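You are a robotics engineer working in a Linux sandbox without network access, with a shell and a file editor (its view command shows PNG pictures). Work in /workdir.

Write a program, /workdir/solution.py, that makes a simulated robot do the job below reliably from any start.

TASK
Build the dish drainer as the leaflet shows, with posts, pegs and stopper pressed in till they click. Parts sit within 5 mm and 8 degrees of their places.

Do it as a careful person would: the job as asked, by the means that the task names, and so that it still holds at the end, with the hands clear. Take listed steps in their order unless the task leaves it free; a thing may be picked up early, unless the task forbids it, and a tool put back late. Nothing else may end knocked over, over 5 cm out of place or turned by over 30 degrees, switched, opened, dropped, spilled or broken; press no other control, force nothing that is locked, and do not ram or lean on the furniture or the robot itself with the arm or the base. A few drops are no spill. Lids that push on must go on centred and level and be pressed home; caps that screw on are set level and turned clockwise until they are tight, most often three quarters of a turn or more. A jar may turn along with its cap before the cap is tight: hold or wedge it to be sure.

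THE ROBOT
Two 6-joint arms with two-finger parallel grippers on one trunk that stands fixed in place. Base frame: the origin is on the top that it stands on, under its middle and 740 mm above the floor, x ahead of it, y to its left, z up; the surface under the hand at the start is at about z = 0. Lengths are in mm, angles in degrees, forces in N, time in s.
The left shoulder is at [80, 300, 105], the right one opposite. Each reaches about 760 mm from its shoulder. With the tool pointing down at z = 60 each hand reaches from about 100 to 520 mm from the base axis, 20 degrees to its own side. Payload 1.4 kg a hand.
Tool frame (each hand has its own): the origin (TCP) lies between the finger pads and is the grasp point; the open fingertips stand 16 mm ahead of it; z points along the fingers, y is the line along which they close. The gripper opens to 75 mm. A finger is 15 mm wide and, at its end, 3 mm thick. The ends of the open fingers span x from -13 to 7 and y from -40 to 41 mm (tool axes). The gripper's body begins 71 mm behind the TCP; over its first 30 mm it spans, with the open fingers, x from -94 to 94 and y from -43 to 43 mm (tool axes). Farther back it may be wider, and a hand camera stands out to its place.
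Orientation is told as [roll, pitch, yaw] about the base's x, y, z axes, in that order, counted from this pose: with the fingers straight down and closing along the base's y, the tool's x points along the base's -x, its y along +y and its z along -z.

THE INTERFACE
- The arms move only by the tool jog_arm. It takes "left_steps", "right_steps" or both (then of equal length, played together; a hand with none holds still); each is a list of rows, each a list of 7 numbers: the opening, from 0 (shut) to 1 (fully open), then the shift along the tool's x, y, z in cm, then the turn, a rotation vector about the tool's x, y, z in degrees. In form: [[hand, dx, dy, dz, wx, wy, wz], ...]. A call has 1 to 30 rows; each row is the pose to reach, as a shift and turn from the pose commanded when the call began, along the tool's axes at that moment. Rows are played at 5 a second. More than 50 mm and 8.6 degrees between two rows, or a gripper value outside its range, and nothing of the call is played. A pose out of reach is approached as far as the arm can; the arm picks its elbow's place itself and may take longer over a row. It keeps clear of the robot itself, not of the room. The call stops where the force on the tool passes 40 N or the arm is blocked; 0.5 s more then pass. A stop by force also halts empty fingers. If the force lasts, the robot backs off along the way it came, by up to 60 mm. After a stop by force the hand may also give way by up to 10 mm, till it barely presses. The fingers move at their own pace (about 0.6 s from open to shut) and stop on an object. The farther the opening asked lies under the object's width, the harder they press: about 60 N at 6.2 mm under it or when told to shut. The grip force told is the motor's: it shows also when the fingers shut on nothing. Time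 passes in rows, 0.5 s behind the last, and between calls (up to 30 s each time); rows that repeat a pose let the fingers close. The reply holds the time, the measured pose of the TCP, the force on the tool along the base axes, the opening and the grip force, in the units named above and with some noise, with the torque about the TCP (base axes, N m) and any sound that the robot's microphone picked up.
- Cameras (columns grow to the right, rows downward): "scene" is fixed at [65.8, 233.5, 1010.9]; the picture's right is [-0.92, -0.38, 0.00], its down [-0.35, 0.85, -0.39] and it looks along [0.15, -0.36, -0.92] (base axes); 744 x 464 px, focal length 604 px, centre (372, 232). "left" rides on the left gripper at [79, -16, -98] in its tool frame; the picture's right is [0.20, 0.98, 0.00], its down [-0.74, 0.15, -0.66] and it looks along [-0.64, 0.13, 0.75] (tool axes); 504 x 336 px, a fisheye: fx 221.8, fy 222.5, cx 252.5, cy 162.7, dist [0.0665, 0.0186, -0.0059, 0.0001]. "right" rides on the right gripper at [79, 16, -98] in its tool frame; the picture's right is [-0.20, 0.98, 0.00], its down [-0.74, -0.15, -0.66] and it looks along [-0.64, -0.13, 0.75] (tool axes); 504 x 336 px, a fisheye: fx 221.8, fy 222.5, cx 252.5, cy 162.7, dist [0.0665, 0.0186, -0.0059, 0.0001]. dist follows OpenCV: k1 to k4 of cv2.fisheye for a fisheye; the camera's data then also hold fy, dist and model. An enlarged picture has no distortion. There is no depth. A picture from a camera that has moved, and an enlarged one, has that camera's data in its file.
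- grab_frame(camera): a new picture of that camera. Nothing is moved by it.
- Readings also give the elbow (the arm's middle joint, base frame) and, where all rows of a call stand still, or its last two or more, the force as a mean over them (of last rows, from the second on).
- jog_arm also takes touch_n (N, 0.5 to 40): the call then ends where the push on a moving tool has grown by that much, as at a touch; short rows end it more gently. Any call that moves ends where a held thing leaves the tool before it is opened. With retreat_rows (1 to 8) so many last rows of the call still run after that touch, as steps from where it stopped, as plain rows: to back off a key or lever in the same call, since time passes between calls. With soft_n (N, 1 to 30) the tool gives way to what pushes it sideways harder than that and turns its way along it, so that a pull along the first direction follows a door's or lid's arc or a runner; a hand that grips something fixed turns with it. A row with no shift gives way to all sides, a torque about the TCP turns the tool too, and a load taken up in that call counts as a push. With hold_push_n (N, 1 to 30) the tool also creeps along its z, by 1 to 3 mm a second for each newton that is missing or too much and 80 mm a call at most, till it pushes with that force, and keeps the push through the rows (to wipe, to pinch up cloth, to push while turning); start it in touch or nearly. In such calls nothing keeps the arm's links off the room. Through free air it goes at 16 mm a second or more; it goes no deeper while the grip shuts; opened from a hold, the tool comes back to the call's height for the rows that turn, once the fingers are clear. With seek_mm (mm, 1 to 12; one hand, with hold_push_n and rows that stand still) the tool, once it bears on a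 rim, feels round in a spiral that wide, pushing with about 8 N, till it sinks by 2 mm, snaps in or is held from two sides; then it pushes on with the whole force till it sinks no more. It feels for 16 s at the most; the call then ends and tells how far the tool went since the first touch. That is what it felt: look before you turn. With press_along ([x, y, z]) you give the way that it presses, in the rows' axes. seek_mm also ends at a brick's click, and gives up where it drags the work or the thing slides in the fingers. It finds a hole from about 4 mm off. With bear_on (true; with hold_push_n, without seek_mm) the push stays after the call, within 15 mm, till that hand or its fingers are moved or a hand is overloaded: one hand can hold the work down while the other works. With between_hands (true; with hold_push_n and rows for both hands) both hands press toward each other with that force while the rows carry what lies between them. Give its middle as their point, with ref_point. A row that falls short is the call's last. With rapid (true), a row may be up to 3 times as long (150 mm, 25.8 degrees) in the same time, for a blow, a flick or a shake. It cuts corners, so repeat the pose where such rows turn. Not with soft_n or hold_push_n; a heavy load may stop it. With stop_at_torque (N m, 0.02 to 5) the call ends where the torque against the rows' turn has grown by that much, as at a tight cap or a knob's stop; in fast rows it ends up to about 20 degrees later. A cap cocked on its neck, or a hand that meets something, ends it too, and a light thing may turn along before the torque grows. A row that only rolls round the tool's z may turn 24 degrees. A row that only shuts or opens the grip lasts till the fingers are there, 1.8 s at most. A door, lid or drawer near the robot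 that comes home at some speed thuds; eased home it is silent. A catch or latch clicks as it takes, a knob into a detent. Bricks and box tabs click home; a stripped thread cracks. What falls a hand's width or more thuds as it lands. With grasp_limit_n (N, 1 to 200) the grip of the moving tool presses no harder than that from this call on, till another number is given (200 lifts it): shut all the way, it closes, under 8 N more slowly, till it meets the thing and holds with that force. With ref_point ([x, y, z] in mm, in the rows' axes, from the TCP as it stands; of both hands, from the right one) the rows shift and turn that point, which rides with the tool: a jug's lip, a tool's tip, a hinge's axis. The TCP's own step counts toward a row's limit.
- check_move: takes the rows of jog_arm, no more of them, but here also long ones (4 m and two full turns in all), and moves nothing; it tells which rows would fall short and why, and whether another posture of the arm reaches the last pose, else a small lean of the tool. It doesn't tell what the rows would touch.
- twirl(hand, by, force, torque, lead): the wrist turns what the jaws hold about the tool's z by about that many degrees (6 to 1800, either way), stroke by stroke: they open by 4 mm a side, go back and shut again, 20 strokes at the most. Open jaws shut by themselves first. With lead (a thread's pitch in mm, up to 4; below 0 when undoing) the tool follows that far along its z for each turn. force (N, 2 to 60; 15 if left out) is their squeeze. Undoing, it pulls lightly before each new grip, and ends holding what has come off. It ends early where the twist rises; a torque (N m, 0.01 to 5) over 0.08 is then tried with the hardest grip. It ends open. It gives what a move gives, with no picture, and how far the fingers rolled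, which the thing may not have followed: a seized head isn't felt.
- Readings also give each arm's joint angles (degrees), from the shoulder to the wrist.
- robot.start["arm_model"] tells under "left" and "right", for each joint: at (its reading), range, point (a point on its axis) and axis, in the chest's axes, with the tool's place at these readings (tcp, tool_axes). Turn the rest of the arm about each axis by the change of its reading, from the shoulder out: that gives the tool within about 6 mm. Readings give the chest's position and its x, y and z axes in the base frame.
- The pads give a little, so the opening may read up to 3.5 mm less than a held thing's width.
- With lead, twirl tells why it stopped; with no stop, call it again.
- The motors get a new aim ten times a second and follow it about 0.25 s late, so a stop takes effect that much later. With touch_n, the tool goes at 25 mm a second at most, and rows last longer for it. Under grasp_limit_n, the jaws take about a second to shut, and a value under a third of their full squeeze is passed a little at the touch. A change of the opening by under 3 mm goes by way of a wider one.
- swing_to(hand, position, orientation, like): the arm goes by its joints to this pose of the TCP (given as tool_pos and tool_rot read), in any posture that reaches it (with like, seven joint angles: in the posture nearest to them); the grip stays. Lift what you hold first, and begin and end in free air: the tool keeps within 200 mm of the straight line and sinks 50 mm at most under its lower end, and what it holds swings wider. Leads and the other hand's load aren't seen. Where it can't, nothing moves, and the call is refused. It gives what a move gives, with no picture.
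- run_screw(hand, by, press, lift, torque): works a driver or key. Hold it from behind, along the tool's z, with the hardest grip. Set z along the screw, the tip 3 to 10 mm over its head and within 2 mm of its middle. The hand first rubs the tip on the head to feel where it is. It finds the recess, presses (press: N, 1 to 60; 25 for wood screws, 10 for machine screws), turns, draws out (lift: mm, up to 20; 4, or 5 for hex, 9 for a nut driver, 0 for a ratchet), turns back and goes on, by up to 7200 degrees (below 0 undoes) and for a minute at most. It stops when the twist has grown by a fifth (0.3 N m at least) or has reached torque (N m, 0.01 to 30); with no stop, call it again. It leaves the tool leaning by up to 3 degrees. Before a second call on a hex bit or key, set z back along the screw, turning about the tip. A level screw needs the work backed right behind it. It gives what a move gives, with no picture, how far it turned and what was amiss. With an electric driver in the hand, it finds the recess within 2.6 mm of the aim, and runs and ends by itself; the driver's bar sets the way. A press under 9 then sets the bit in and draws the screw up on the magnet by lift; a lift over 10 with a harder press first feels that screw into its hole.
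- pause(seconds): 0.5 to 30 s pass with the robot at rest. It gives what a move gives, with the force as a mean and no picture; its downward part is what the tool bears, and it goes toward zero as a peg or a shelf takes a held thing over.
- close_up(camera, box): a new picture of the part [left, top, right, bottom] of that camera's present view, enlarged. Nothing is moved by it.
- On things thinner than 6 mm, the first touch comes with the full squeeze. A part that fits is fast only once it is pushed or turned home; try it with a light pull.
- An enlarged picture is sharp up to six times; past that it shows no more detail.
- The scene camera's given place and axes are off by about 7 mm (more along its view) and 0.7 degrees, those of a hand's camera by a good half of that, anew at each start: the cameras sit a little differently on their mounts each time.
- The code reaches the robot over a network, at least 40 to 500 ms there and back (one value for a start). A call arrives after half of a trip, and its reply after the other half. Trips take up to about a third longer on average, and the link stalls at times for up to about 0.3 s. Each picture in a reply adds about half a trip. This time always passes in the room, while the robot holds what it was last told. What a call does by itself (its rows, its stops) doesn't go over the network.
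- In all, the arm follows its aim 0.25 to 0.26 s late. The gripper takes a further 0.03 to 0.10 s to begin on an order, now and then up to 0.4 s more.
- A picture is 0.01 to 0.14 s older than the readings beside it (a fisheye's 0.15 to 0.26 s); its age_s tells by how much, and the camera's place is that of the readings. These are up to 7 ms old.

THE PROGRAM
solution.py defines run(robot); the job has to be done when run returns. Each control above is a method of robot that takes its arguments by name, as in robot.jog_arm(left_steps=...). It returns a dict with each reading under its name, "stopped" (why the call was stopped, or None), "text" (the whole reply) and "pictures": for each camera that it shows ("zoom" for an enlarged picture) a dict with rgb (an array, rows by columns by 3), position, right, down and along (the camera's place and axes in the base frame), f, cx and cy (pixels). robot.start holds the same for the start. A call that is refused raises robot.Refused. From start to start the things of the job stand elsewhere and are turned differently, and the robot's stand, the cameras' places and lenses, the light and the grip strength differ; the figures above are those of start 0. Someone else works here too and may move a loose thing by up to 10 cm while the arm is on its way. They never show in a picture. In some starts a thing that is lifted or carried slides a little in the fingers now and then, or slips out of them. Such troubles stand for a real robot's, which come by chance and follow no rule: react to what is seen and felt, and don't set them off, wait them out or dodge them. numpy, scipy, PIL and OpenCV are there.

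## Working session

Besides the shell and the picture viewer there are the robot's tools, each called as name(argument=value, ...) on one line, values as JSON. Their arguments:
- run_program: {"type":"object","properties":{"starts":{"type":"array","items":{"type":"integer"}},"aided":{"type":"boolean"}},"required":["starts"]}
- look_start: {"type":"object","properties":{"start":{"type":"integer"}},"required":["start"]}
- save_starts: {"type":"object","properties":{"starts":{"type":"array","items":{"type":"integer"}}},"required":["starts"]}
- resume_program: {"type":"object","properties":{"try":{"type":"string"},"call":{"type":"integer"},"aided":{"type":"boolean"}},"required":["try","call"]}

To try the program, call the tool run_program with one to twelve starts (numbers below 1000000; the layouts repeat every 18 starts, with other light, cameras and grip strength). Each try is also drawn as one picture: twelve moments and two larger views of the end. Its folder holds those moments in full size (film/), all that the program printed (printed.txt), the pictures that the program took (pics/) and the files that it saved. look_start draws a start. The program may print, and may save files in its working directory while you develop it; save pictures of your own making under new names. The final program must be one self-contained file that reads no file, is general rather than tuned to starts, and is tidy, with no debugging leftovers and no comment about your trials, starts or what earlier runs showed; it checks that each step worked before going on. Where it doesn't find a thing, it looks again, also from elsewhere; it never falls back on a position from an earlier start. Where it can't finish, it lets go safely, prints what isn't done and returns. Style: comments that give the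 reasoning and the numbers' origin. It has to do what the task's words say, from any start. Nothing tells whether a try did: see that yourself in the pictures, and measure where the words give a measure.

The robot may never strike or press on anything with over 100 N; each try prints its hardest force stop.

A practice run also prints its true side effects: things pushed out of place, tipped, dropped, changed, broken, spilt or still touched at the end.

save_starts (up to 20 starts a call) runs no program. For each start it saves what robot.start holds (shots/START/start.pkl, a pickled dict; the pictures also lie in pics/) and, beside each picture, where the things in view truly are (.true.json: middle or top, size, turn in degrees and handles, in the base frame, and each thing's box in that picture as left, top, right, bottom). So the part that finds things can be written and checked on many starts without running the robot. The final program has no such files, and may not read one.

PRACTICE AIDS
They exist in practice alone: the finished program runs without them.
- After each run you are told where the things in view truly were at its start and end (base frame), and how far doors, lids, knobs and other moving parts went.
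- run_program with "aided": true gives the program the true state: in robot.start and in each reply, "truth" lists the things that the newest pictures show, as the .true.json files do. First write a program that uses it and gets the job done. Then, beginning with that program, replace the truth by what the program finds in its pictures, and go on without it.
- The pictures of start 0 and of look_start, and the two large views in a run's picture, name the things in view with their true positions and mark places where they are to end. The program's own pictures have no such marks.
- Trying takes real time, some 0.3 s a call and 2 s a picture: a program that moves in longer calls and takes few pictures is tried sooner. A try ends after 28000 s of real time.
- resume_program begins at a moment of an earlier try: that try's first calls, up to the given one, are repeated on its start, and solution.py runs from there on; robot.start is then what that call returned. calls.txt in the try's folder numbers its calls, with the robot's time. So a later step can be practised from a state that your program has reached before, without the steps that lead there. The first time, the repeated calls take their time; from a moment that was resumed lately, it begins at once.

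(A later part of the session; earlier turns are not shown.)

```bash
cd /workdir; sed -n 120,150p runs/032_start49/calls.txt | cut -c1-220; ls runs/032_start49 | head -30; ls runs/032_start49/film; cat src/d_arm.py; cat tmp/pre.py; cat tmp/harness.py
```

```text
120 274.8 s jog_arm
121 276.0 s jog_arm
122 283.2 s jog_arm
123 284.8 s jog_arm
124 284.9 s grab_frame
125 288.2 s jog_arm
126 288.4 s grab_frame
127 290.9 s jog_arm
128 291.0 s grab_frame
129 293.3 s jog_arm
130 294.1 s swing_to
131 296.5 s jog_arm
132 297.3 s swing_to
133 299.4 s jog_arm
134 299.5 s grab_frame
135 306.4 s jog_arm
136 306.5 s grab_frame
137 306.9 s close_up
138 312.1 s jog_arm
139 314.3 s jog_arm
140 314.4 s grab_frame
141 317.1 s jog_arm
142 317.2 s grab_frame
143 319.8 s jog_arm
144 319.9 s grab_frame
145 322.6 s jog_arm
146 322.7 s grab_frame
147 326.0 s jog_arm
148 326.8 s swing_to
149 329.2 s jog_arm
150 346.5 s jog_arm
calls.txt
film
film.png
log.txt
pics
printed.txt
rec.pkl
solution.py
st
00_0s.png
01_75s.png
02_156s.png
03_291s.png
04_583s.png
05_730s.png
06_873s.png
07_1095s.png
08_1201s.png
09_1243s.png
10_1282s.png
11_1347s.png


# ---------------------------------------------------------------- the arms' build
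# Lengths and limits follow from robot.start["arm_model"]. The six angles (base, shoulder, elbow,
# wrist pitch, wrist roll, spin) are counted from the pose in which all links point straight up.

BASES = {'left': np.array([60.0, 300, 0]), 'right': np.array([60.0, -300, 0])}
SHOULDER_AT, UPPER, FORE, WRIST = (20.0, 0.0, 105.0), 264.0, 252.3, 73.7
TOOL_AT = np.array([44.0, 0.0, 166.3])
CHAIN = [((0, 0, 0), 2), (SHOULDER_AT, 1), ((0, 0, UPPER), 1), ((0, 0, FORE), 1), ((0, 0, WRIST), 0), ((0, 0, 0), 2)]
JOINT_LOW = np.radians([-148, -88, 12, -74, -88, -118])   # the elbow stays short of straight
JOINT_HIGH = np.radians([148, 118, 161, 101.8, 88, 118])


def links(base, q):
    """Frames of the six joints and of the tool, for one set of angles or a stack of them."""
    T, frames = pose(base), []
    for k, (step, axis) in enumerate(CHAIN):
        turn = np.tile(pose(step), q.shape[:-1] + (1, 1))
        i, j = (axis + 1) % 3, (axis + 2) % 3
        turn[..., i, i] = turn[..., j, j] = np.cos(q[..., k])
        turn[..., j, i] = np.sin(q[..., k])
        turn[..., i, j] = -turn[..., j, i]
        T = T @ turn
        frames.append(T)
    return frames + [T @ pose(TOOL_AT)]


def angles(base, T):
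    """The angles that put the tool at T (or a stack of poses). Out of reach, the elbow's is 0."""
    R = T[..., :3, :3]
    W = T[..., :3, 3] - R @ TOOL_AT - base
    heading = np.arctan2(W[..., 1], W[..., 0])
    c, s = np.cos(heading)[..., None], np.sin(heading)[..., None]
    ahead, side = c * R[..., 0, :] + s * R[..., 1, :], c * R[..., 1, :] - s * R[..., 0, :]
    pitch = np.arctan2(ahead[..., 2], R[..., 2, 2]) % (2 * np.pi)
    r = np.hypot(W[..., 0], W[..., 1]) - WRIST * np.sin(pitch) - SHOULDER_AT[0]
    z = W[..., 2] - WRIST * np.cos(pitch) - SHOULDER_AT[2]
    elbow = np.arccos(np.clip((r * r + z * z - UPPER ** 2 - FORE ** 2) / (2 * UPPER * FORE), -1, 1))
    shoulder = np.arctan2(r, z) - np.arctan2(FORE * np.sin(elbow), UPPER + FORE * np.cos(elbow))
    return np.stack([heading, shoulder, elbow, pitch - shoulder - elbow,
                     -np.arcsin(np.clip(side[..., 2], -1, 1)), np.arctan2(side[..., 0], side[..., 1])], -1)


def leeway(q):
    """Degrees to the nearest joint limit."""
    return np.degrees(np.minimum(q - JOINT_LOW, JOINT_HIGH - q).min(-1))


def lifted(base, q, height, joint=1):
    """The posture with the hand about that much higher by one joint alone. The shoulder can do that from anywhere."""
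    frames = links(base, q)
    return q - np.eye(6)[joint] * height / np.linalg.norm((frames[6] - frames[joint])[:2, 3])


def finger_balls(opening):
    """The fingers as balls (x, y, z, radius) in the tool's frame; they slant back and thicken upward."""
    balls = []
    for z in (14, 9, 3, -4, -12, -21, -32, -44, -57):
        back, front, thick = (np.interp(z, (-58, -12, 16), v) for v in ((-59, -29, -5), (6, 10, 6), (29, 8, 3.5)))
        r = thick / 2
        for x in np.linspace(back + r, front - r, max(int((front - back) / max(1.3 * thick, 5)), 2) + 1):
            balls += [(x, side * (opening / 2 + r), z, r) for side in (1, -1)]
    return np.array(balls)


def palm_balls(opening, side):
    """The gripper's body with its slides, the stick and the camera, and the motor behind them."""
    wide = max(43.0, opening / 2 + 42) - 14
    return np.array([(x, y, -86, 18) for x in (-76, -44, -10) for y in np.linspace(-wide, wide, 5)]
                    + [(x, -side * 16, -108, 15) for x in (10, 35, 60)] + [(84, -side * 16, -102, 24)]
                    + [(-44, 0, z, 38) for z in (-118, -155)])


# Balls along the links, each in the frame of the joint that carries it.
LINK_BALLS = {1: [(0, 0, z, 42) for z in (40, 85, 130, 175, 220)],
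              2: [(0, 0, 0, 52), (-45, 0, 45, 50)] + [(-50 + 10 * k, 0, 95 + 38 * k, 40) for k in range(4)],
              3: [(0, 0, 0, 44), (-45, 0, 25, 35), (-40, 0, 74, 38), (-72, 0, 74, 34)]}


def carried(T, balls):
    """Balls given in the frame T, or in each of a stack of frames."""
    balls = np.asarray(balls, float)
    centres = balls[:, :3] @ np.swapaxes(T[..., :3, :3], -1, -2) + T[..., None, :3, 3]
    return np.concatenate([centres, np.broadcast_to(balls[:, 3:], centres.shape[:-1] + (1,))], -1)


def part_balls(kind):
    balls = []
    for T, half, r in SOLIDS[kind]:
        axes = [np.linspace(-h, h, int(2 * h / max(2 * r, 20)) + 2) if h > 0 else [0] for h in half]
        balls += [(*p, r) for p in apply(T, np.stack(np.meshgrid(*axes), -1).reshape(-1, 3))]
    return np.array(balls)


# The arms' feet with their plates, and the mast between them.
FEET = {name: [slab(b + [0, 0, 3], (36, 100, 3)), slab(b + [0, 0, 35], (40, 40, 35), 10),
               rod(b + [0, 0, 70], b + [0, 0, 100], 52)] for name, b in BASES.items()}
MAST = [rod((0, 0, 0), (0, 0, 30), 52), rod((0, 0, 60), (0, 0, 90), 36), rod((0, 0, 90), (-155, 0, 550), 24),
        slab((-130, 0, 650), (80, 80, 80), 40)]
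import glob
exec(''.join(open(f).read() for f in sorted(glob.glob('/workdir/src/*.py')))+open('/workdir/tmp/dev.py').read())
def truth(i):
    seen={}
    for c in ['scene','left','right']:
        for t in json.load(open(f'/workdir/shots/{i}/pics/000_{c}.true.json'))['things']: seen[(t['name'],tuple(t['centre']))]=t
    return list(seen.values())
def start(i): return pickle.load(open(f'/workdir/shots/{i}/start.pkl','rb'))
import types
_mod = types.ModuleType('sol'); sys.modules['sol'] = _mod
for _k, _v in list(globals().items()):
    if isinstance(_v, type) and _v.__module__ == __name__: _v.__module__ = 'sol'; setattr(_mod, _k, _v)
class U(pickle.Unpickler):
    def persistent_load(self, k): return None if k == 'robot' else SHAPES[k]
def undump(path): return U(open(path, 'rb')).load()
def shot_of(run,no):
    d=glob.glob('/workdir/runs/%s*'%run)[0]
    w,name,pic,gain,aim=undump(d+'/st/shot%04d.pkl'%no)
    if pic['rgb'].ndim<3: pic['rgb']=cv2.imdecode(pic['rgb'],1)
    w.belief.P=w.belief.P.astype(float)+1e-9*np.eye(len(w.belief.P))*np.diag(w.belief.P)
    if 'jars' in w.__dict__:
        w.jar_rays=w.rays_to(w.__dict__.pop('jars')); y=w.__dict__.pop('wall'); w.wall_rays=w.rays_to([(100,y,0),(500,y,0)]) if y else []
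    for t in w.things: t.__dict__.setdefault('given_up',False); t.__dict__.setdefault('home',False); t.__dict__.setdefault('leads',[]); t.__dict__.setdefault('shots',[])
    s=Shot(w,name,pic); 
    if np.abs(aim-np.eye(4)).max()>1e-9:
        fake=types.SimpleNamespace(view=types.SimpleNamespace(gain=gain,given=s.view.given@inv(aim))); s=Shot(w,name,pic,fake)
    s.no=no
    return w,s
def keep(*a): pass
def show(*a): pass
def mark(*a): pass
def brief(t): return t


# ---- development harness (not in the final program)
import pickle, sys, types, os, time, io
np.set_printoptions(precision=2, suppress=True, linewidth=220)
_mod = types.ModuleType('sol'); sys.modules['sol'] = _mod
for _k, _v in list(globals().items()):
    if isinstance(_v, type) and _v.__module__ == __name__: _v.__module__ = 'sol'; setattr(_mod, _k, _v)
LOG = []; N = dict(calls=0, shots=0, t0=time.time(), f=None)
def log(*a):
    if N['f'] is None: N['f'] = open('log.txt', 'w')
    print('[%d %.0f]' % (N['calls'], time.time() - N['t0']), *a, file=N['f'], flush=True)
class P(pickle.Pickler):
    def persistent_id(self, o):
        if isinstance(o, Spy): return 'robot'
        if isinstance(o, Shape):
            for k, v in SHAPES.items():
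                if v is o: return k
class U(pickle.Unpickler):
    robot = None
    def persistent_load(self, k): return U.robot if k == 'robot' else SHAPES[k]
def dump(o, path):
    with open(path, 'wb') as f: P(f).dump(o)
def undump(path): return U(open(path, 'rb')).load()
class Spy:
    def __init__(s, robot): s.r = robot; s.start = robot.start; s.Refused = robot.Refused; s.rec = []
    def __getattr__(s, k):
        f = getattr(s.r, k)
        def g(**a):
            if time.time() - N['t0'] > LIMIT: raise RuntimeError('harness time limit')
            N['calls'] += 1; t = time.time(); r = f(**a)
            s.rec.append((N['calls'], k, a, {x: y for x, y in r.items() if x != 'pictures'}, time.time() - t))
            if k == 'jog_arm' and (len(a) > 1 or r['stopped']): log('  text', {x: y for x, y in a.items() if 'steps' not in x}, '|', brief(r['text']))
            return r
        return g
def brief(text):
    return ' / '.join(l for l in text.split('\n') if not l.startswith(('left_', 'right_', 'chest', 't:', 'left joints', 'right joints')))[:600]
def keep(job, shot, pic):
    N['shots'] += 1; shot.no = N['calls']; os.makedirs('st', exist_ok=True)
    b = job.world.belief; full = b.P; b.P = full.astype(np.float32)
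    small = {**pic, 'rgb': cv2.imencode('.jpg', np.asarray(pic['rgb']), [1, 98, cv2.IMWRITE_JPEG_SAMPLING_FACTOR, cv2.IMWRITE_JPEG_SAMPLING_FACTOR_444])[1]}
    if KEEP: dump((job.world, shot.name, small, shot.view.gain, shot.aim), 'st/shot%04d.pkl' % N['calls'])
    b.P = full
def show(job, shot):
    if KEEP: cv2.imwrite('st/fit%04d.jpg' % shot.no, draw(job.world, shot, 2)[..., ::-1], [1, 70])
def mark(job, name):
    os.makedirs('st', exist_ok=True); log('MARK', name); dump(job, 'st/job%04d.pkl' % N['calls'])
def overlay(view,body,T,others=(),blocked=None,s=2,img=None,col=None):
    X,tan,kind=edge_points(view,body,T,others,blocked)
    if img is None: img=cv2.resize(view.rgb,None,fx=s,fy=s,interpolation=cv2.INTER_CUBIC)
    if len(X)==0: return img
    uv,n=edge_pixels(view,T,X,tan); off,p=find_edges(view,uv,n,kind,2)
    for a,o,pp in zip(uv,off,p):
        c=col or ((0,255,0) if abs(o)<0.9 and pp>0.03 else (255,0,0))
        cv2.circle(img,tuple(np.round(((a+0.5)*s-0.5)*16).astype(int)),12,c,-1,cv2.LINE_AA,4)
    return img
def draw(world,shot,s=1):
    im=cv2.resize(np.ascontiguousarray(shot.view.rgb),None,fx=s,fy=s,interpolation=cv2.INTER_CUBIC); back=inv(shot.pose())
    for t in world.known():
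        T=back@t.pose()
        if T[2,3]>10: overlay(shot.view,Body(t.shape),T,world.hiding(shot,T,extent(t.shape),[t]),shot.blocked,s,im)
    for j in world.jars:
        cv2.polylines(im,[(shot.pixels(ring(28,j[2],at=j[:2]))*s).astype(np.int32)],True,(255,255,0))
    if world.wall: cv2.polylines(im,[(shot.pixels(np.linspace(2*world.wall[0]-world.wall[1],1.5*world.wall[1]-.5*world.wall[0],20))*s).astype(np.int32)],False,(255,255,0))
    return im
KEEP = True; LIMIT = 7500
whole_job = run
def run(robot):
    spy = Spy(robot); U.robot = spy
    try: main(spy)
    except Exception:
        import traceback; log(traceback.format_exc()); print(traceback.format_exc()[-600:])
    finally: pickle.dump(spy.rec, open('rec.pkl', 'wb'))
```

```bash
cd /workdir; cat src/g_plan.py
```

```text
# ---------------------------------------------------------------- planning

FAR = 40.0    # gaps wider than this don't matter
HOVER = 14.0  # a part arrives this far above its hole
# A rail is let go a little above its seat, since the fingertips reach almost to its underside.
EARLY = {'long rail': 1.0, 'short rail': 4.5}


def solid_gaps(balls, solids):
    gaps = np.full(len(balls), FAR)
    for T, half, r in solids:
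        d = np.abs((balls[:, :3] - T[:3, 3]) @ T[:3, :3]) - half
        gaps = np.minimum(gaps, np.linalg.norm(np.maximum(d, 0), axis=1) + np.minimum(d.max(1), 0) - r - balls[:, 3])
    return gaps


def placed(kind, T):
    return [(T @ S, half, r) for S, half, r in SOLIDS[kind]]


def hidden(world, point, eyes, but):
    """Which of these cameras have a known thing in their line of sight to the point."""
    line = (point + unit(eyes - point)[:, None] * np.arange(15, 150, 5)[:, None]).reshape(-1, 3)
    solids = [solid for t in world.known() if t is not but and gap(t.pose(), pose(point))[0] < 200
              for solid in placed(t.kind, t.pose())]
    return solid_gaps(np.c_[line, np.zeros(len(line))], solids).reshape(len(eyes), -1).min(1) < 4


class Room:
    """All that one arm has to keep clear of, as groups of solids."""

    def __init__(self, world, arm, but=(), other_arm=True):
        self.arm = arm
        things = [t for t in world.known() if t not in but and t.parent is not arm]
        other = world.other(arm)
        groups = [placed(t.kind, t.pose()) for t in things]
        groups += [MAST, FEET[other.name]]
        if other_arm:
            groups.append([slab(b[:3], [b[3] + 15] * 3, b[3] + 15) for b in other.bulk(other.true_angles(), False)])
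        else:  # wherever it is sent, its upper arm stands about here
            groups.append([rod(other.base + [0, 0, 100], other.base + [0, 0, 400], 125)])
        if world.jars:  # the jars, and beyond them the rest of that kit with its leaflet
            edge = min(jar[1] for jar in world.jars)
            groups += [placed('jar', flat(x, y)) for x, y, _ in world.jars]
            groups.append([slab((420, edge + 330, 0), (280, 300, 140)), slab((640, edge + 300, 0), (110, 300, 270))])
        if not world.leaflet.known:  # its foot is nowhere nearer than 480
            groups += [placed('leaflet', flat(480, y)) for y in (-400, 0, 400)]
        a, b = world.wall or np.array([(0, -440, 0), (1, -440, 0)])  # if unseen, as near as the arm's foot allows
        groups.append([slab(a - (0, 95, 0), (900, 100, 2000), 0, rz(math.degrees(math.atan2(*(b - a)[1::-1]))))])
        groups.append([slab((780, 0, 0), (100, 2000, 2000))])  # the back wall, nowhere nearer than 680
        self.groups = groups
        self.bounds = []
        for solids in groups:
            reach = np.array([[T[:3, 3] + s * (np.abs(T[:3, :3]) @ half + r) for s in (-1, 1)] for T, half, r in solids])
            self.bounds.append((reach[:, 0].min(0) - FAR, reach[:, 1].max(0) + FAR))

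    def gaps(self, q, opening, load=None):
        """For each posture: the gap to each group, to the arm's own foot and upper arm, and to the table."""
        hand, limbs = self.arm.balls(q, opening)
        frames = links(self.arm.base, q)
        if load is not None:
            hand = np.concatenate([hand, carried(frames[6], load)], 1)
        balls = np.concatenate([hand, limbs], 1).reshape(-1, 4)
        low, high = (balls[:, :3] - balls[:, 3:]).T, (balls[:, :3] + balls[:, 3:]).T
        columns = []
        for solids, (lo, hi) in zip(self.groups, self.bounds):
            near = np.flatnonzero((low[2] < hi[2]) & (high[0] > lo[0]) & (low[0] < hi[0]) & (high[1] > lo[1]) & (low[1] < hi[1]))
            gaps = np.full(len(balls), FAR)
            if len(near):
                gaps[near] = solid_gaps(balls[near], solids)
            columns.append(gaps.reshape(len(q), -1).min(1))
        columns.append(solid_gaps(hand.reshape(-1, 4), FEET[self.arm.name]).reshape(len(q), -1).min(1))
        up = (hand[..., :3] - frames[1][:, None, :3, 3]) @ frames[1][:, :3, :3]
        up[..., 2] -= np.clip(up[..., 2], 0, UPPER)
        columns.append((np.linalg.norm(up, axis=-1) - hand[..., 3] - 51).min(1))  # with the margin that the robot keeps
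        # Fingertips may graze the table; the big parts stay well above it.
        columns.append((balls[:, 2] - balls[:, 3] + np.where(balls[:, 3] < 15, 1.5, -6)).reshape(len(q), -1).min(1))
        return np.minimum(np.stack(columns, 1), FAR)

    def leeway(self, q):
        return leeway(q - self.arm.belief.x[self.arm.own[:6]])

    def way_up(self, q, height, opening):
        """Postures that raise the hand by that height: plumb, by the shoulder or by the elbow, whichever keeps clearest."""
        base, rises = self.arm.base, np.linspace(0, height, int(height / 15) + 2)[1:]
        ways = [np.array([lifted(base, q, rise, joint) for rise in rises]) for joint in (1, 2)]
        ways.append(angles(base, np.array([raised(links(base, q)[6], rise) for rise in rises])))
        return min(ways, key=lambda way: (np.maximum(20 - self.gaps(way, opening, self.arm.load()), 0) ** 2).sum()
                   + 1e5 * (self.leeway(way).min() < min(self.leeway(q), 3) - 1))

    def detours(self, start, goal):
        """Via points to try: none; up to one level and across; and ever wilder ones by chance."""
        base, rng, tries = self.arm.base, np.random.default_rng(0), [[]]
        ends = [(q, links(base, q)[6]) for q in (start, goal)]
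        for level in np.arange(min(T[2, 3] for _, T in ends) + 15, 330, 15):
            rises = [(q, T, level - T[2, 3]) for q, T in ends if level > T[2, 3] + 5]
            swung = [lifted(base, q, rise) for q, _, rise in rises]
            plumb = [angles(base, raised(T, rise)) for _, T, rise in rises]
            tries += [[a if self.leeway(a) > 3 else b for a, b in zip(plumb, swung)], swung]
        for k in range(400):  # raising the shoulder or the elbow lifts the hand
            size = math.radians(3 + k / 8)
            lifts = [-size * rng.uniform([0, -0.3, -0.5, 0, 0, 0], [0, 1.3, 1.3, 0, 0, 0])
                     + size * rng.normal(size=6) * [0.2, 0, 0, 0.4, 0.3, 0.5] * (k % 2) for _ in range(2)]
            shares = rng.uniform(0, 0.3, 2) * (k % 3 == 0)
            tries.append([start + shares[0] * (goal - start) + lifts[0], goal + shares[1] * (start - goal) + lifts[1]])
        return [np.array([start, *[np.clip(v, JOINT_LOW + 0.1, JOINT_HIGH - 0.1) for v in vias], goal]) for vias in tries]

    def route(self, start, goal, opening, load):
        """A free way from start to goal, as legs of joint angles with the gap at each; None if there is none."""
        base, ends = self.arm.base, np.array([start, goal])
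        end_gaps = self.gaps(ends, opening, load).min(1)
        if end_gaps[1] < -4:
            log('  route blocked', np.round(self.gaps(ends, opening, load)[1]))  # dbg
            return None
        end_points, least = links(base, ends)[6][:, :3, 3], min(end_gaps.min() - 1.5, 6)

        def leg(a, b, step):
            q = np.linspace(a, b, int(sweep(base, a, b) / step) + 2)
            return q, self.gaps(q, opening, load).min(1)

        def lack(q, gaps):
            """The mm missing to a gap of 22. Near an end that is itself tight, it is enough for the gap to grow."""
            away = np.linalg.norm(links(base, q)[6][:, None, :3, 3] - end_points, axis=-1)
            return max((np.minimum((end_gaps + 0.12 * away).min(1) - 1.5, 22) - gaps).max(), 0) + 100 * (gaps.min() < least)

        def effort(stops):
            """What a way's height and winding are worth in such mm. A part is carried low, as it may fall."""
            return links(base, stops)[6][:, 2, 3].max() / (15 if len(load) else 50) + np.abs(np.diff(stops, axis=0)).sum()

        best = np.inf, None
        for cost, stops in sorted([(effort(stops), stops) for stops in self.detours(start, goal)], key=lambda way: way[0]):
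            if cost >= best[0]:
                break
            worst = 0.0
            for step in (14, 5):  # coarsely first, which rules most ways out
                legs = []
                for a, b in zip(stops, stops[1:]):
                    if cost + worst < best[0]:
                        legs.append(leg(a, b, step))
                        worst = max(worst, lack(*legs[-1]))
            if cost + worst < best[0]:
                best = cost + worst, legs
        log('  route', len(best[1]), round(max(lack(*l) for l in best[1]), 1), round(min(g.min() for _, g in best[1]), 1), end_gaps, end_points[:, 2], round(max(links(base, q)[6][:, 2, 3].max() for q, _ in best[1])), len(load) > 0)  # dbg
        return best[1] if min(gaps.min() for _, gaps in best[1]) >= least else None


def sweep(base, a, b):
    """About how far, in mm, the hand's parts travel from posture a to b."""
    T = links(base, np.linspace(a, b, 4))[6]
    shift = np.linalg.norm(np.diff(T[:, :3, 3], axis=0), axis=1).sum()
    return max(shift, 160 * np.abs(b - a).max())


class Grasp:
    """The tool's pose in the part's frame, the part's width there, and how much less it is liked."""

    def __init__(self, kind, G, width, cost, spare=6.0):
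        self.kind, self.G, self.width, self.cost = kind, G, width, cost
        self.opening = min(width + 2 * spare, 75.0)

    def moved(self, G):
        return Grasp(self.kind, G, self.width, self.cost, (self.opening - self.width) / 2)

    @cached_property
    def back(self):
        """How far back along its axis the open hand is clear of the part by more than it may be off."""
        balls = finger_balls(self.opening)
        balls = np.vstack([balls, balls * [1, 0, 1, 1]])
        return next((d for d in range(30, 90, 6)
                     if solid_gaps(carried(self.G @ pose((0, 0, -d)), balls), SOLIDS[self.kind]).min() > 10), 90)

    @cached_property
    def balls(self):
        """The hand, open and shut, in the part's frame. Its big parts get a margin."""
        palm = palm_balls(self.opening, 0) + [0, 0, 0, 10]
        return carried(self.G, np.vstack([finger_balls(self.opening), finger_balls(self.width), palm]))


def rail_grasps(kind, step, leans, width, height, turn):
    """Across a rail that is that wide and high as it lies, with the fingertips 3 mm short of the table."""
    hole, found = TIPS[kind][0, 0], []
    for x in np.linspace(4 - hole, hole - 4, int(2 * hole / step) + 1):
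        for lean in leans:
            z = 3 + 16 * math.cos(math.radians(lean)) + 6 * abs(math.sin(math.radians(lean))) - height / 2
            # Near the middle, an error in the hand's turn counts least; the camera sees 80 mm to its side.
            cost = (lean / 30) ** 2 + (x / 75) ** 2 + 0.7 * soft(x + hole, 70, 100) + abs(turn) / 30
            found.append(Grasp(kind, pose((x, 0, RAIL / 2), rx(turn)) @ tool_pose((0, 0, z), 0, lean), width, cost, 4.0))
    return found


def upright_grasps(kind):
    found = []
    if kind in PLUGGED:
        # Height, width there, and a cost: high grips guide the plug less well and are for tight places.
        spots = {'post': [(44, 16, 0)], 'peg': [(50, 15.7, 0), (68, 15, 0.3), (86, 14.5, 0.8)],
                 'stopper': [(38, 15.6, 0), (42, 15.6, 2), (46, 15.6, 5)]}[kind]
        found = [Grasp(kind, tool_pose((0, 0, height), 0, lean), width, cost + ((lean - 12) / 18) ** 2, 4 if cost > 1 else 6)
                 for height, width, cost in spots for lean in (-20, -10, 0, 5, 10, 20, 28, 35, 42, 50)]
    elif kind == 'hoop':  # across the top bar, about which the hand may also roll
        for y, z, rolls in ((0, 74, (0, 15, -15, 30, -30, 42, -42)), (-30, 69, (0,)), (30, 69, (0,))):
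            found += [Grasp(kind, pose((0, y, z), ry(roll)) @ tool_pose((0, 0, 0), 90, lean), 10,
                            ((lean - 5) / 25) ** 2 + (roll / 25) ** 2 + abs(y) / 30, 4.5)
                      for roll in rolls for lean in (-30, -15, 0, 10, 20, 30, 40)]
    elif kind == 'cup':  # round the whole cup, or pinching one wall
        for yaw, half in ((0, 27), (90, 23)):
            for lean in (-30, -15, 0, 12, 24, 35, 45):
                cost = ((lean - 8) / 25) ** 2
                found.append(Grasp(kind, tool_pose((0, 0, 74), yaw, lean), 2 * half, cost))
                found += [Grasp(kind, flat(0, 0, yaw) @ tool_pose((0, s * (half - 1.5), 79), 0, lean), 2.5, cost + 1.5, 7)
                          for s in (1, -1)]
    else:
        found = rail_grasps(kind, 14, (-30, -15, 0, 12, 24, 35, 45), 18, RAIL, 0)
    return found


def lying_grasps(kind):
    """Grasps for a part that has toppled. The other hand then has to take it over."""
    if kind in RAILS:
        return [g for turn in (90, -90) for g in rail_grasps(kind, 39, (-25, 0, 25), RAIL, 18, turn)]
    # Where on the part, the hand's heading, the width there, and how high that spot lies above the table.
    spots = {'stopper': [((0, 0, 4), 0, 10, 11), ((0, 0, 30), 0, 15.6, 8)],
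             'post': [((0, 0, z), 0, width, 8) for z, width in ((5, 10), (24, 16), (43, 16), (72, 8.2))],
             'peg': [((0, 0, z), 0, width, 7.5) for z, width in ((24, 16.7), (55, 15.5), (88, 14.4))],
             'hoop': [((0, y, z), 0, 10, 5.5) for y in (LEG, -LEG) for z in (25, 45)],
             'cup': [((0, 0, z), yaw, width, 20) for z in (18, 50) for yaw, width in ((0, 51), (90, 43))]}[kind]
    found = []
    for at, yaw, width, height in spots:
        for slant in (-30, -15, 0, 15, 30):
            reach = min((height - 1 - 6 * abs(math.sin(math.radians(slant)))) / math.cos(math.radians(slant)), 16)
            found += [Grasp(kind, tool_pose(at, yaw, side * (90 + slant)) @ pose((0, 0, reach - 16)), width,
                            3 + (slant / 25) ** 2, 5) for side in (1, -1)]
    if kind == 'hoop':
        found += [Grasp(kind, pose((0, 0, 75.5), ry(roll)) @ tool_pose((0, 0, 12.5), 90, lean), 10, 3.5, 5)
                  for roll in (90, -90) for lean in (-15, 0, 15)]
    upside_down = {'cup': [(8, 0, 50), (8, 90, 42)], 'stopper': [(-5, 0, 10)]}  # height on the part, heading, width
    found += [Grasp(kind, tool_pose((0, 0, z), yaw, 180 + slant), width, 3 + (slant / 25) ** 2)
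              for z, yaw, width in upside_down.get(kind, []) for slant in (-30, -15, 0, 15, 30)]
    return found


@cache
def grasps(kind):
    return upright_grasps(kind) + lying_grasps(kind)


def spins(kind, step):
    """The turns after which a part looks the same."""
    return np.array([flat(0, 0, a) for a in np.arange(0, 360, step if kind in PLUGGED else 180)])


def crowding(gaps, ease):
    """A cost for gaps under 10 mm. The last column is the table, which fingertips may come close to."""
    blocked = (gaps.min(1) < 0.5 - ease) | (gaps[:, -1] < -2.5)
    eased = gaps + np.eye(gaps.shape[1])[-1] * 7
    return np.where(blocked, np.inf, 6 * (np.maximum(1 - eased / 10, 0) ** 2).sum(1))


def rate(world, arm, part, T, options, lift, ease=0.0):
    """For each grasp: the cost of handling the part at pose T, and the best of its spins.

    All shapes have a few mm of margin; `ease` gives up that much of it, and some of the joints' leeway.
    """
    turns, bold = spins(part.kind, 7.5 if ease else 15), min(ease, 3)
    room = Room(world, arm, [part], other_arm=False)
    costs = np.full((len(options), len(turns)), np.inf)
    own = placed(part.kind, T)
    for k, grasp in enumerate(options):
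        at, balls = T @ turns @ grasp.G, carried(T @ turns, grasp.balls[grasp.balls[:, 3] < 12])
        ok = np.flatnonzero((at[:, 2, 2] < -0.55) & ((balls[..., 2] - balls[..., 3]).min(1) > -1 - bold))
        if not len(ok):
            continue
        steps = [at @ pose((0, 0, -share * grasp.back)) for share in (0, 0.5, 1)] + [raised(at, lift / 2), raised(at, lift)]
        q = angles(arm.base, np.array(steps))
        room_left = room.leeway(q).min(0)
        ok = ok[room_left[ok] > 4 - bold]
        if not len(ok):
            continue
        cost = 3 * soft(room_left[ok], 18, 4) ** 2 + ((q[0, ok, 4:] / [0.8, 1.6]) ** 2).sum(1)
        empty = q[:3, ok].reshape(-1, 6)
        itself = solid_gaps(arm.balls(empty, grasp.opening)[0].reshape(-1, 4), own).reshape(3, len(ok), -1).min((0, 2))
        gaps = np.vstack([room.gaps(empty, grasp.opening), room.gaps(q[3:, ok].reshape(-1, 6), grasp.width)])
        cost += crowding(gaps.reshape(5, len(ok), -1).min(0), ease)
        if part.kind in PLUGGED:  # the hand's camera should see the plug
            cost += 4 * hidden(world, T[:3, 3] + (0, 0, lift - 5), (steps[-1][ok] @ arm.camera.local)[:, :3, 3], part)
        costs[k, ok] = np.where(itself > 1 - bold, cost, np.inf)
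    return costs.min(1), turns[costs.argmin(1)]


def lift_of(part):
    """How far a part has to rise to be clear of its hole, or of what it rests on."""
    return 12 + (DEPTH[part.kind] if part.parent or part.astray else 10)


def rate_putting(world, arm, part, seat, options, ease=0.0):
    early = EARLY.get(part.kind, 0.0)
    return rate(world, arm, part, raised(world.tray.pose() @ seat, early), options, DEPTH[part.kind] + HOVER - early, ease)


def ball_gap(A, B):
    return (cdist(A[:, :3], B[:, :3]) - A[:, 3:] - B[:, 3]).min()


def sharing(first, second):
    """For each spin of the second grasp: the cost of having both hands on the part."""
    gaps = np.array([ball_gap(first.balls, B) for B in carried(spins(first.kind, 45), second.balls)])
    return np.where(gaps > 1, 10 + 8 * soft(gaps, 14, 0) ** 2, np.inf)


@cache
def sharing_table(kind):
    options = grasps(kind)
    table = np.full((len(options),) * 2, np.inf)
    for i, j in zip(*np.triu_indices(len(options), 1)):
        table[i, j] = table[j, i] = sharing(options[i], options[j]).min()
    return table


def onward(world, arm, part, seat, handovers, ease):
    """For each grasp in this arm: the cost of getting the part into its seat with up to so many handovers."""
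    options = grasps(part.kind)
    costs = rate_putting(world, arm, part, seat, options, ease)[0]
    if handovers:
        later = onward(world, world.other(arm), part, seat, handovers - 1, ease)
        costs = np.minimum(costs, (sharing_table(part.kind) + later).min(1))
    return costs + [grasp.cost for grasp in options]


class Plan:
    """One arm takes a part; `spin` turns the part's frame to the grasp's. In a handover, the giver has a posture too."""

    def __init__(self, cost, part, arm, grasp, spin, giving=None):
        self.cost, self.part, self.arm, self.grasp, self.spin, self.giving = cost, part, arm, grasp, spin, giving
        self.back = grasp.back if giving is None else grasp.back + 25

    def at(self, short=0.0):
        """The tool's pose at the grasp, or that far short of it."""
        return self.part.pose() @ self.spin @ self.grasp.G @ pose((0, 0, -short))

    def opening(self, world):
        """The opening that leaves the fingers as far from the part as from its neighbours, up to 9 mm."""
        if self.giving is not None:
            return self.grasp.opening
        room = Room(world, self.arm, [self.part], other_arm=False)
        q = angles(self.arm.base, np.array([self.at(share * self.back) for share in (0, 0.5, 1)]))
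        options = np.minimum(np.linspace(self.grasp.opening, self.grasp.width + 18, 6), 75)
        return float(max(options, key=lambda wide: min((wide - self.grasp.width) / 2, room.gaps(q, wide)[:, :-1].min() - 2)))

    def pinches_more(self, world):
        """Whether the fingertips would also shut on something beside the part, such as a wall of the tray."""
        half = self.opening(world) / 2
        between = carried(self.at(), [(0, y, 13, 0.5) for y in np.linspace(-half, half, 40)])
        return any(solid_gaps(between, placed(t.kind, t.pose())).min() < 0 for t in world.known() if t is not self.part)


def plan_picking(world, part, seat, handovers, ease, tried):
    """The cheapest way over both arms and all grasps to pick up a part for that seat, or None.

    `tried` counts how often each arm and grasp has been planned for that seat; repeats cost more.
    """
    plans, options = [], grasps(part.kind)
    for arm in world.arms.values():
        total, turns = rate(world, arm, part, part.pose(), options, lift_of(part), ease)
        if np.isfinite(total).any():
            total += onward(world, arm, part, seat, handovers, ease) + [1.5 * tried.count((arm, g)) for g in options]
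            plans += [Plan(float(total[k]), part, arm, options[k], turns[k]) for k in np.flatnonzero(np.isfinite(total))]
    return next((plan for plan in sorted(plans, key=lambda plan: plan.cost) if not plan.pinches_more(world)), None)


def meeting_place(world, giver, held, grasp, spin):
    """A plan for the other arm to take the giver's part with that grasp, somewhere in the air; or None."""
    taker, part, n = world.other(giver), giver.held, 6000
    rng = np.random.default_rng(0)
    T = np.tile(np.eye(4), (n, 1, 1))
    T[:, :3, :3], T[:, :3, 3] = Rotation.random(n, rng).as_matrix(), rng.uniform((220, -120, 150), (380, 120, 300), (n, 3))
    back = pose((0, 0, -grasp.back - 25))
    moves = [(arm, angles(arm.base, np.array([T @ G, T @ G @ back])), Room(world, arm, [part], False))
             for arm, G in ((giver, held.G), (taker, spin @ grasp.G))]
    room_left = np.min([room.leeway(q).min(0) for _, q, room in moves], 0)
    # Low and near the robot, a part that falls does least harm.
    cost = 3 * soft(room_left, 45, 8) ** 2 + T[:, 2, 3] / 150 + T[:, 0, 3] / 150
    for k in np.argsort(np.where(room_left > 8, cost, np.inf))[:min(80, (room_left > 8).sum())]:
        giving, (taking, waiting) = moves[0][1][0, k], moves[1][1][:, k]
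        if (all(room.gaps(q[:, k], 60, arm.load()).min() > 25 for arm, q, room in moves)
                and ball_gap(np.vstack(taker.balls(waiting, grasp.opening)), giver.bulk(giving, False)) > 19
                and ball_gap(taker.balls(taking, grasp.opening)[1], giver.bulk(giving)) > 25
                and ball_gap(giver.balls(giving, held.opening)[1], taker.bulk(taking)) > 25):
            return Plan(float(cost[k]), part, taker, grasp, spin, giving)
    return None


def plan_handover(world, giver, held, seat):
    """How the other arm takes over the giver's part so that it gets nearer to its seat, or None."""
    part = giver.held
    options, turns = grasps(part.kind), spins(part.kind, 45)
    shared = np.array([sharing(held, grasp) for grasp in options])
    for ease in (0.0, 3.0):
        total = shared + onward(world, world.other(giver), part, seat, 1, ease)[:, None]
        for k in np.argsort(total, axis=None)[:min(30, np.isfinite(total).sum())]:
            plan = meeting_place(world, giver, held, options[k // len(turns)], turns[k % len(turns)])
            if plan:
                return plan
    return None


def plan_unloading(world, arm, standing):
    """A tool pose that brings the held part down to just above an empty piece of the table, or None.

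    With `standing` the part is upright there; else it comes down as it is held.
    """
    spots = GRID[::10, ::10].reshape(-1, 2)
    spots = spots[(spots[:, 0] > 110) & (spots[:, 1] < world.left_edge() - 70) & (np.linalg.norm(spots - arm.base[:2], axis=1) < 520)]
    facing = np.array([flat(*p, math.degrees(math.atan2(*(p - arm.base[:2])[::-1]))) for p in spots])
    if standing:
        holds = [flat(0, 0, turn) @ inv(arm.held.relative()) for turn in range(0, 360, 20)]
    else:
        holds = [tool_pose((0, 0, 0), turn, lean) for lean in (0, 20) for turn in range(-90, 91, 30)]
    balls, room, best = np.vstack([arm.load(), finger_balls(arm.opening)]), Room(world, arm, other_arm=False), (-9, None)
    for hold in holds:
        down = carried(hold, balls)
        T = facing @ raised(hold, 1.5 - (down[:, 2] - down[:, 3]).min())
        q = angles(arm.base, np.array([T, raised(T, 50)]))
        ok = np.flatnonzero(room.leeway(q).min(0) > 8)
        if len(ok):
            gaps = room.gaps(q[:, ok].reshape(-1, 6), arm.opening + 14, arm.load()).reshape(2, len(ok), -1).min(0)
            gaps = np.where(gaps[:, -1] > 1, gaps[:, :-1].min(1), 0)
            # Roomy, at a handy reach, and towards the middle, where both arms get at it.
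            merit = (gaps - np.abs(spots[ok, 1]) / 100 - np.abs(np.linalg.norm(spots[ok] - arm.base[:2], axis=1) - 340) / 15
                     - 3 * (q[0, ok, 4:] ** 2).sum(1))
            merit[gaps < 4] = -np.inf
            best = max(best, (merit.max(), T[ok[merit.argmax()]]), key=lambda option: option[0])
    return best[1]


def vantage(world, arm, point, seed, distance, unlike=None):
    """A posture from which the hand's camera has the point in plain view, with its cost; or None.

    It looks past the other arm if that one is at work, and from another side than a camera at `unlike`.
    """
    rng, n = np.random.default_rng(seed), 5000
    other = world.other(arm)
    slant, far = np.radians(rng.uniform(0, 65 if other.held else 50, n)), distance * rng.uniform(0.75, 1.3, n)
    looks = Rotation.from_euler('ZYZ', np.c_[rng.uniform(0, 2 * np.pi, n), np.pi - slant,
                                             rng.uniform(0, 2 * np.pi, n)]).as_matrix()
    C = np.tile(np.eye(4), (n, 1, 1))
    C[:, :3, 3] = point - looks[:, :, 2] * far[:, None]
    C[:, :3, :3] = looks @ rx(-19)  # the clear part of the picture lies 19 degrees above its middle
    T = C @ inv(arm.camera.local)
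    q = angles(arm.base, T)
    room = Room(world, arm, other_arm=bool(other.held))
    cost = ((slant / 0.45) ** 2 + ((far / distance - 1) / 0.25) ** 2 + ((q[:, 4:] / [0.7, 2.0]) ** 2).sum(1)
            + 0.4 * np.abs(q - arm.q).max(1) + 4 * soft(-arm.side * T[:, 1, 3], 0, 150) + rng.uniform(0, 0.5, n))
    if unlike is not None:
        cost += 8 * soft(looks[:, :, 2] @ unit(point - unlike), 0.6, 0.95)
    # At 150 mm the fingers pass over all that may stand unseen on the table.
    ok = np.flatnonzero((room.leeway(q) > 6) & (T[:, 2, 3] > 150) & (T[:, 0, 3] < 480))
    if other.held:
        balls = np.vstack(other.balls(other.true_angles(), other.opening))
        along = np.maximum((point - balls[:, :3]) @ looks[ok, :, 2].T, 0)
        aside = np.sqrt(np.maximum(((point - balls[:, :3]) ** 2).sum(1)[:, None] - along ** 2, 0))
        ok = ok[(aside - balls[:, 3:] > 6 + 0.08 * along).all(0)]
    if unlike is not None and len(ok):
        cost[ok] += 12 * hidden(world, point, C[ok, :3, 3], other.held)
    ok = ok[np.argsort(cost[ok])[:150]]
    if len(ok):
        ok = ok[room.gaps(q[ok], 75).min(1) > 25]
    return (float(cost[ok[0]]), q[ok[0]]) if len(ok) else None


def arm_gap(a, qa, b, qb):
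    """The least gap between arm a in each of its postures and arm b in any of its own."""
    return np.array([ball_gap(A, b.bulk(qb).reshape(-1, 4)) for A in a.bulk(qa)])


def parking(world, arm, heading, postures):
    """A high, drawn-in posture near that heading which leaves the other arm room for its postures."""
    q = np.radians([[h, shoulder, elbow, 92, 0, 0] for h in range(-90, 91, 10) for shoulder, elbow in ((-14, 92), (-45, 90))])
    want = 0.5 * (arm.q[0] + 0.3 * arm.side) if heading is None else math.radians(heading)
    gaps = Room(world, arm, other_arm=False).gaps(q, 75, arm.load()).min(1)
    cost = np.abs(q[:, 0] - want) - 0.3 * q[:, 1] + 10 * soft(gaps, 35, 0) ** 2 + 100 * (gaps < 8)
    return q[(cost + 10 * soft(arm_gap(arm, q, world.other(arm), postures), 120, 0) ** 2).argmin()]
```

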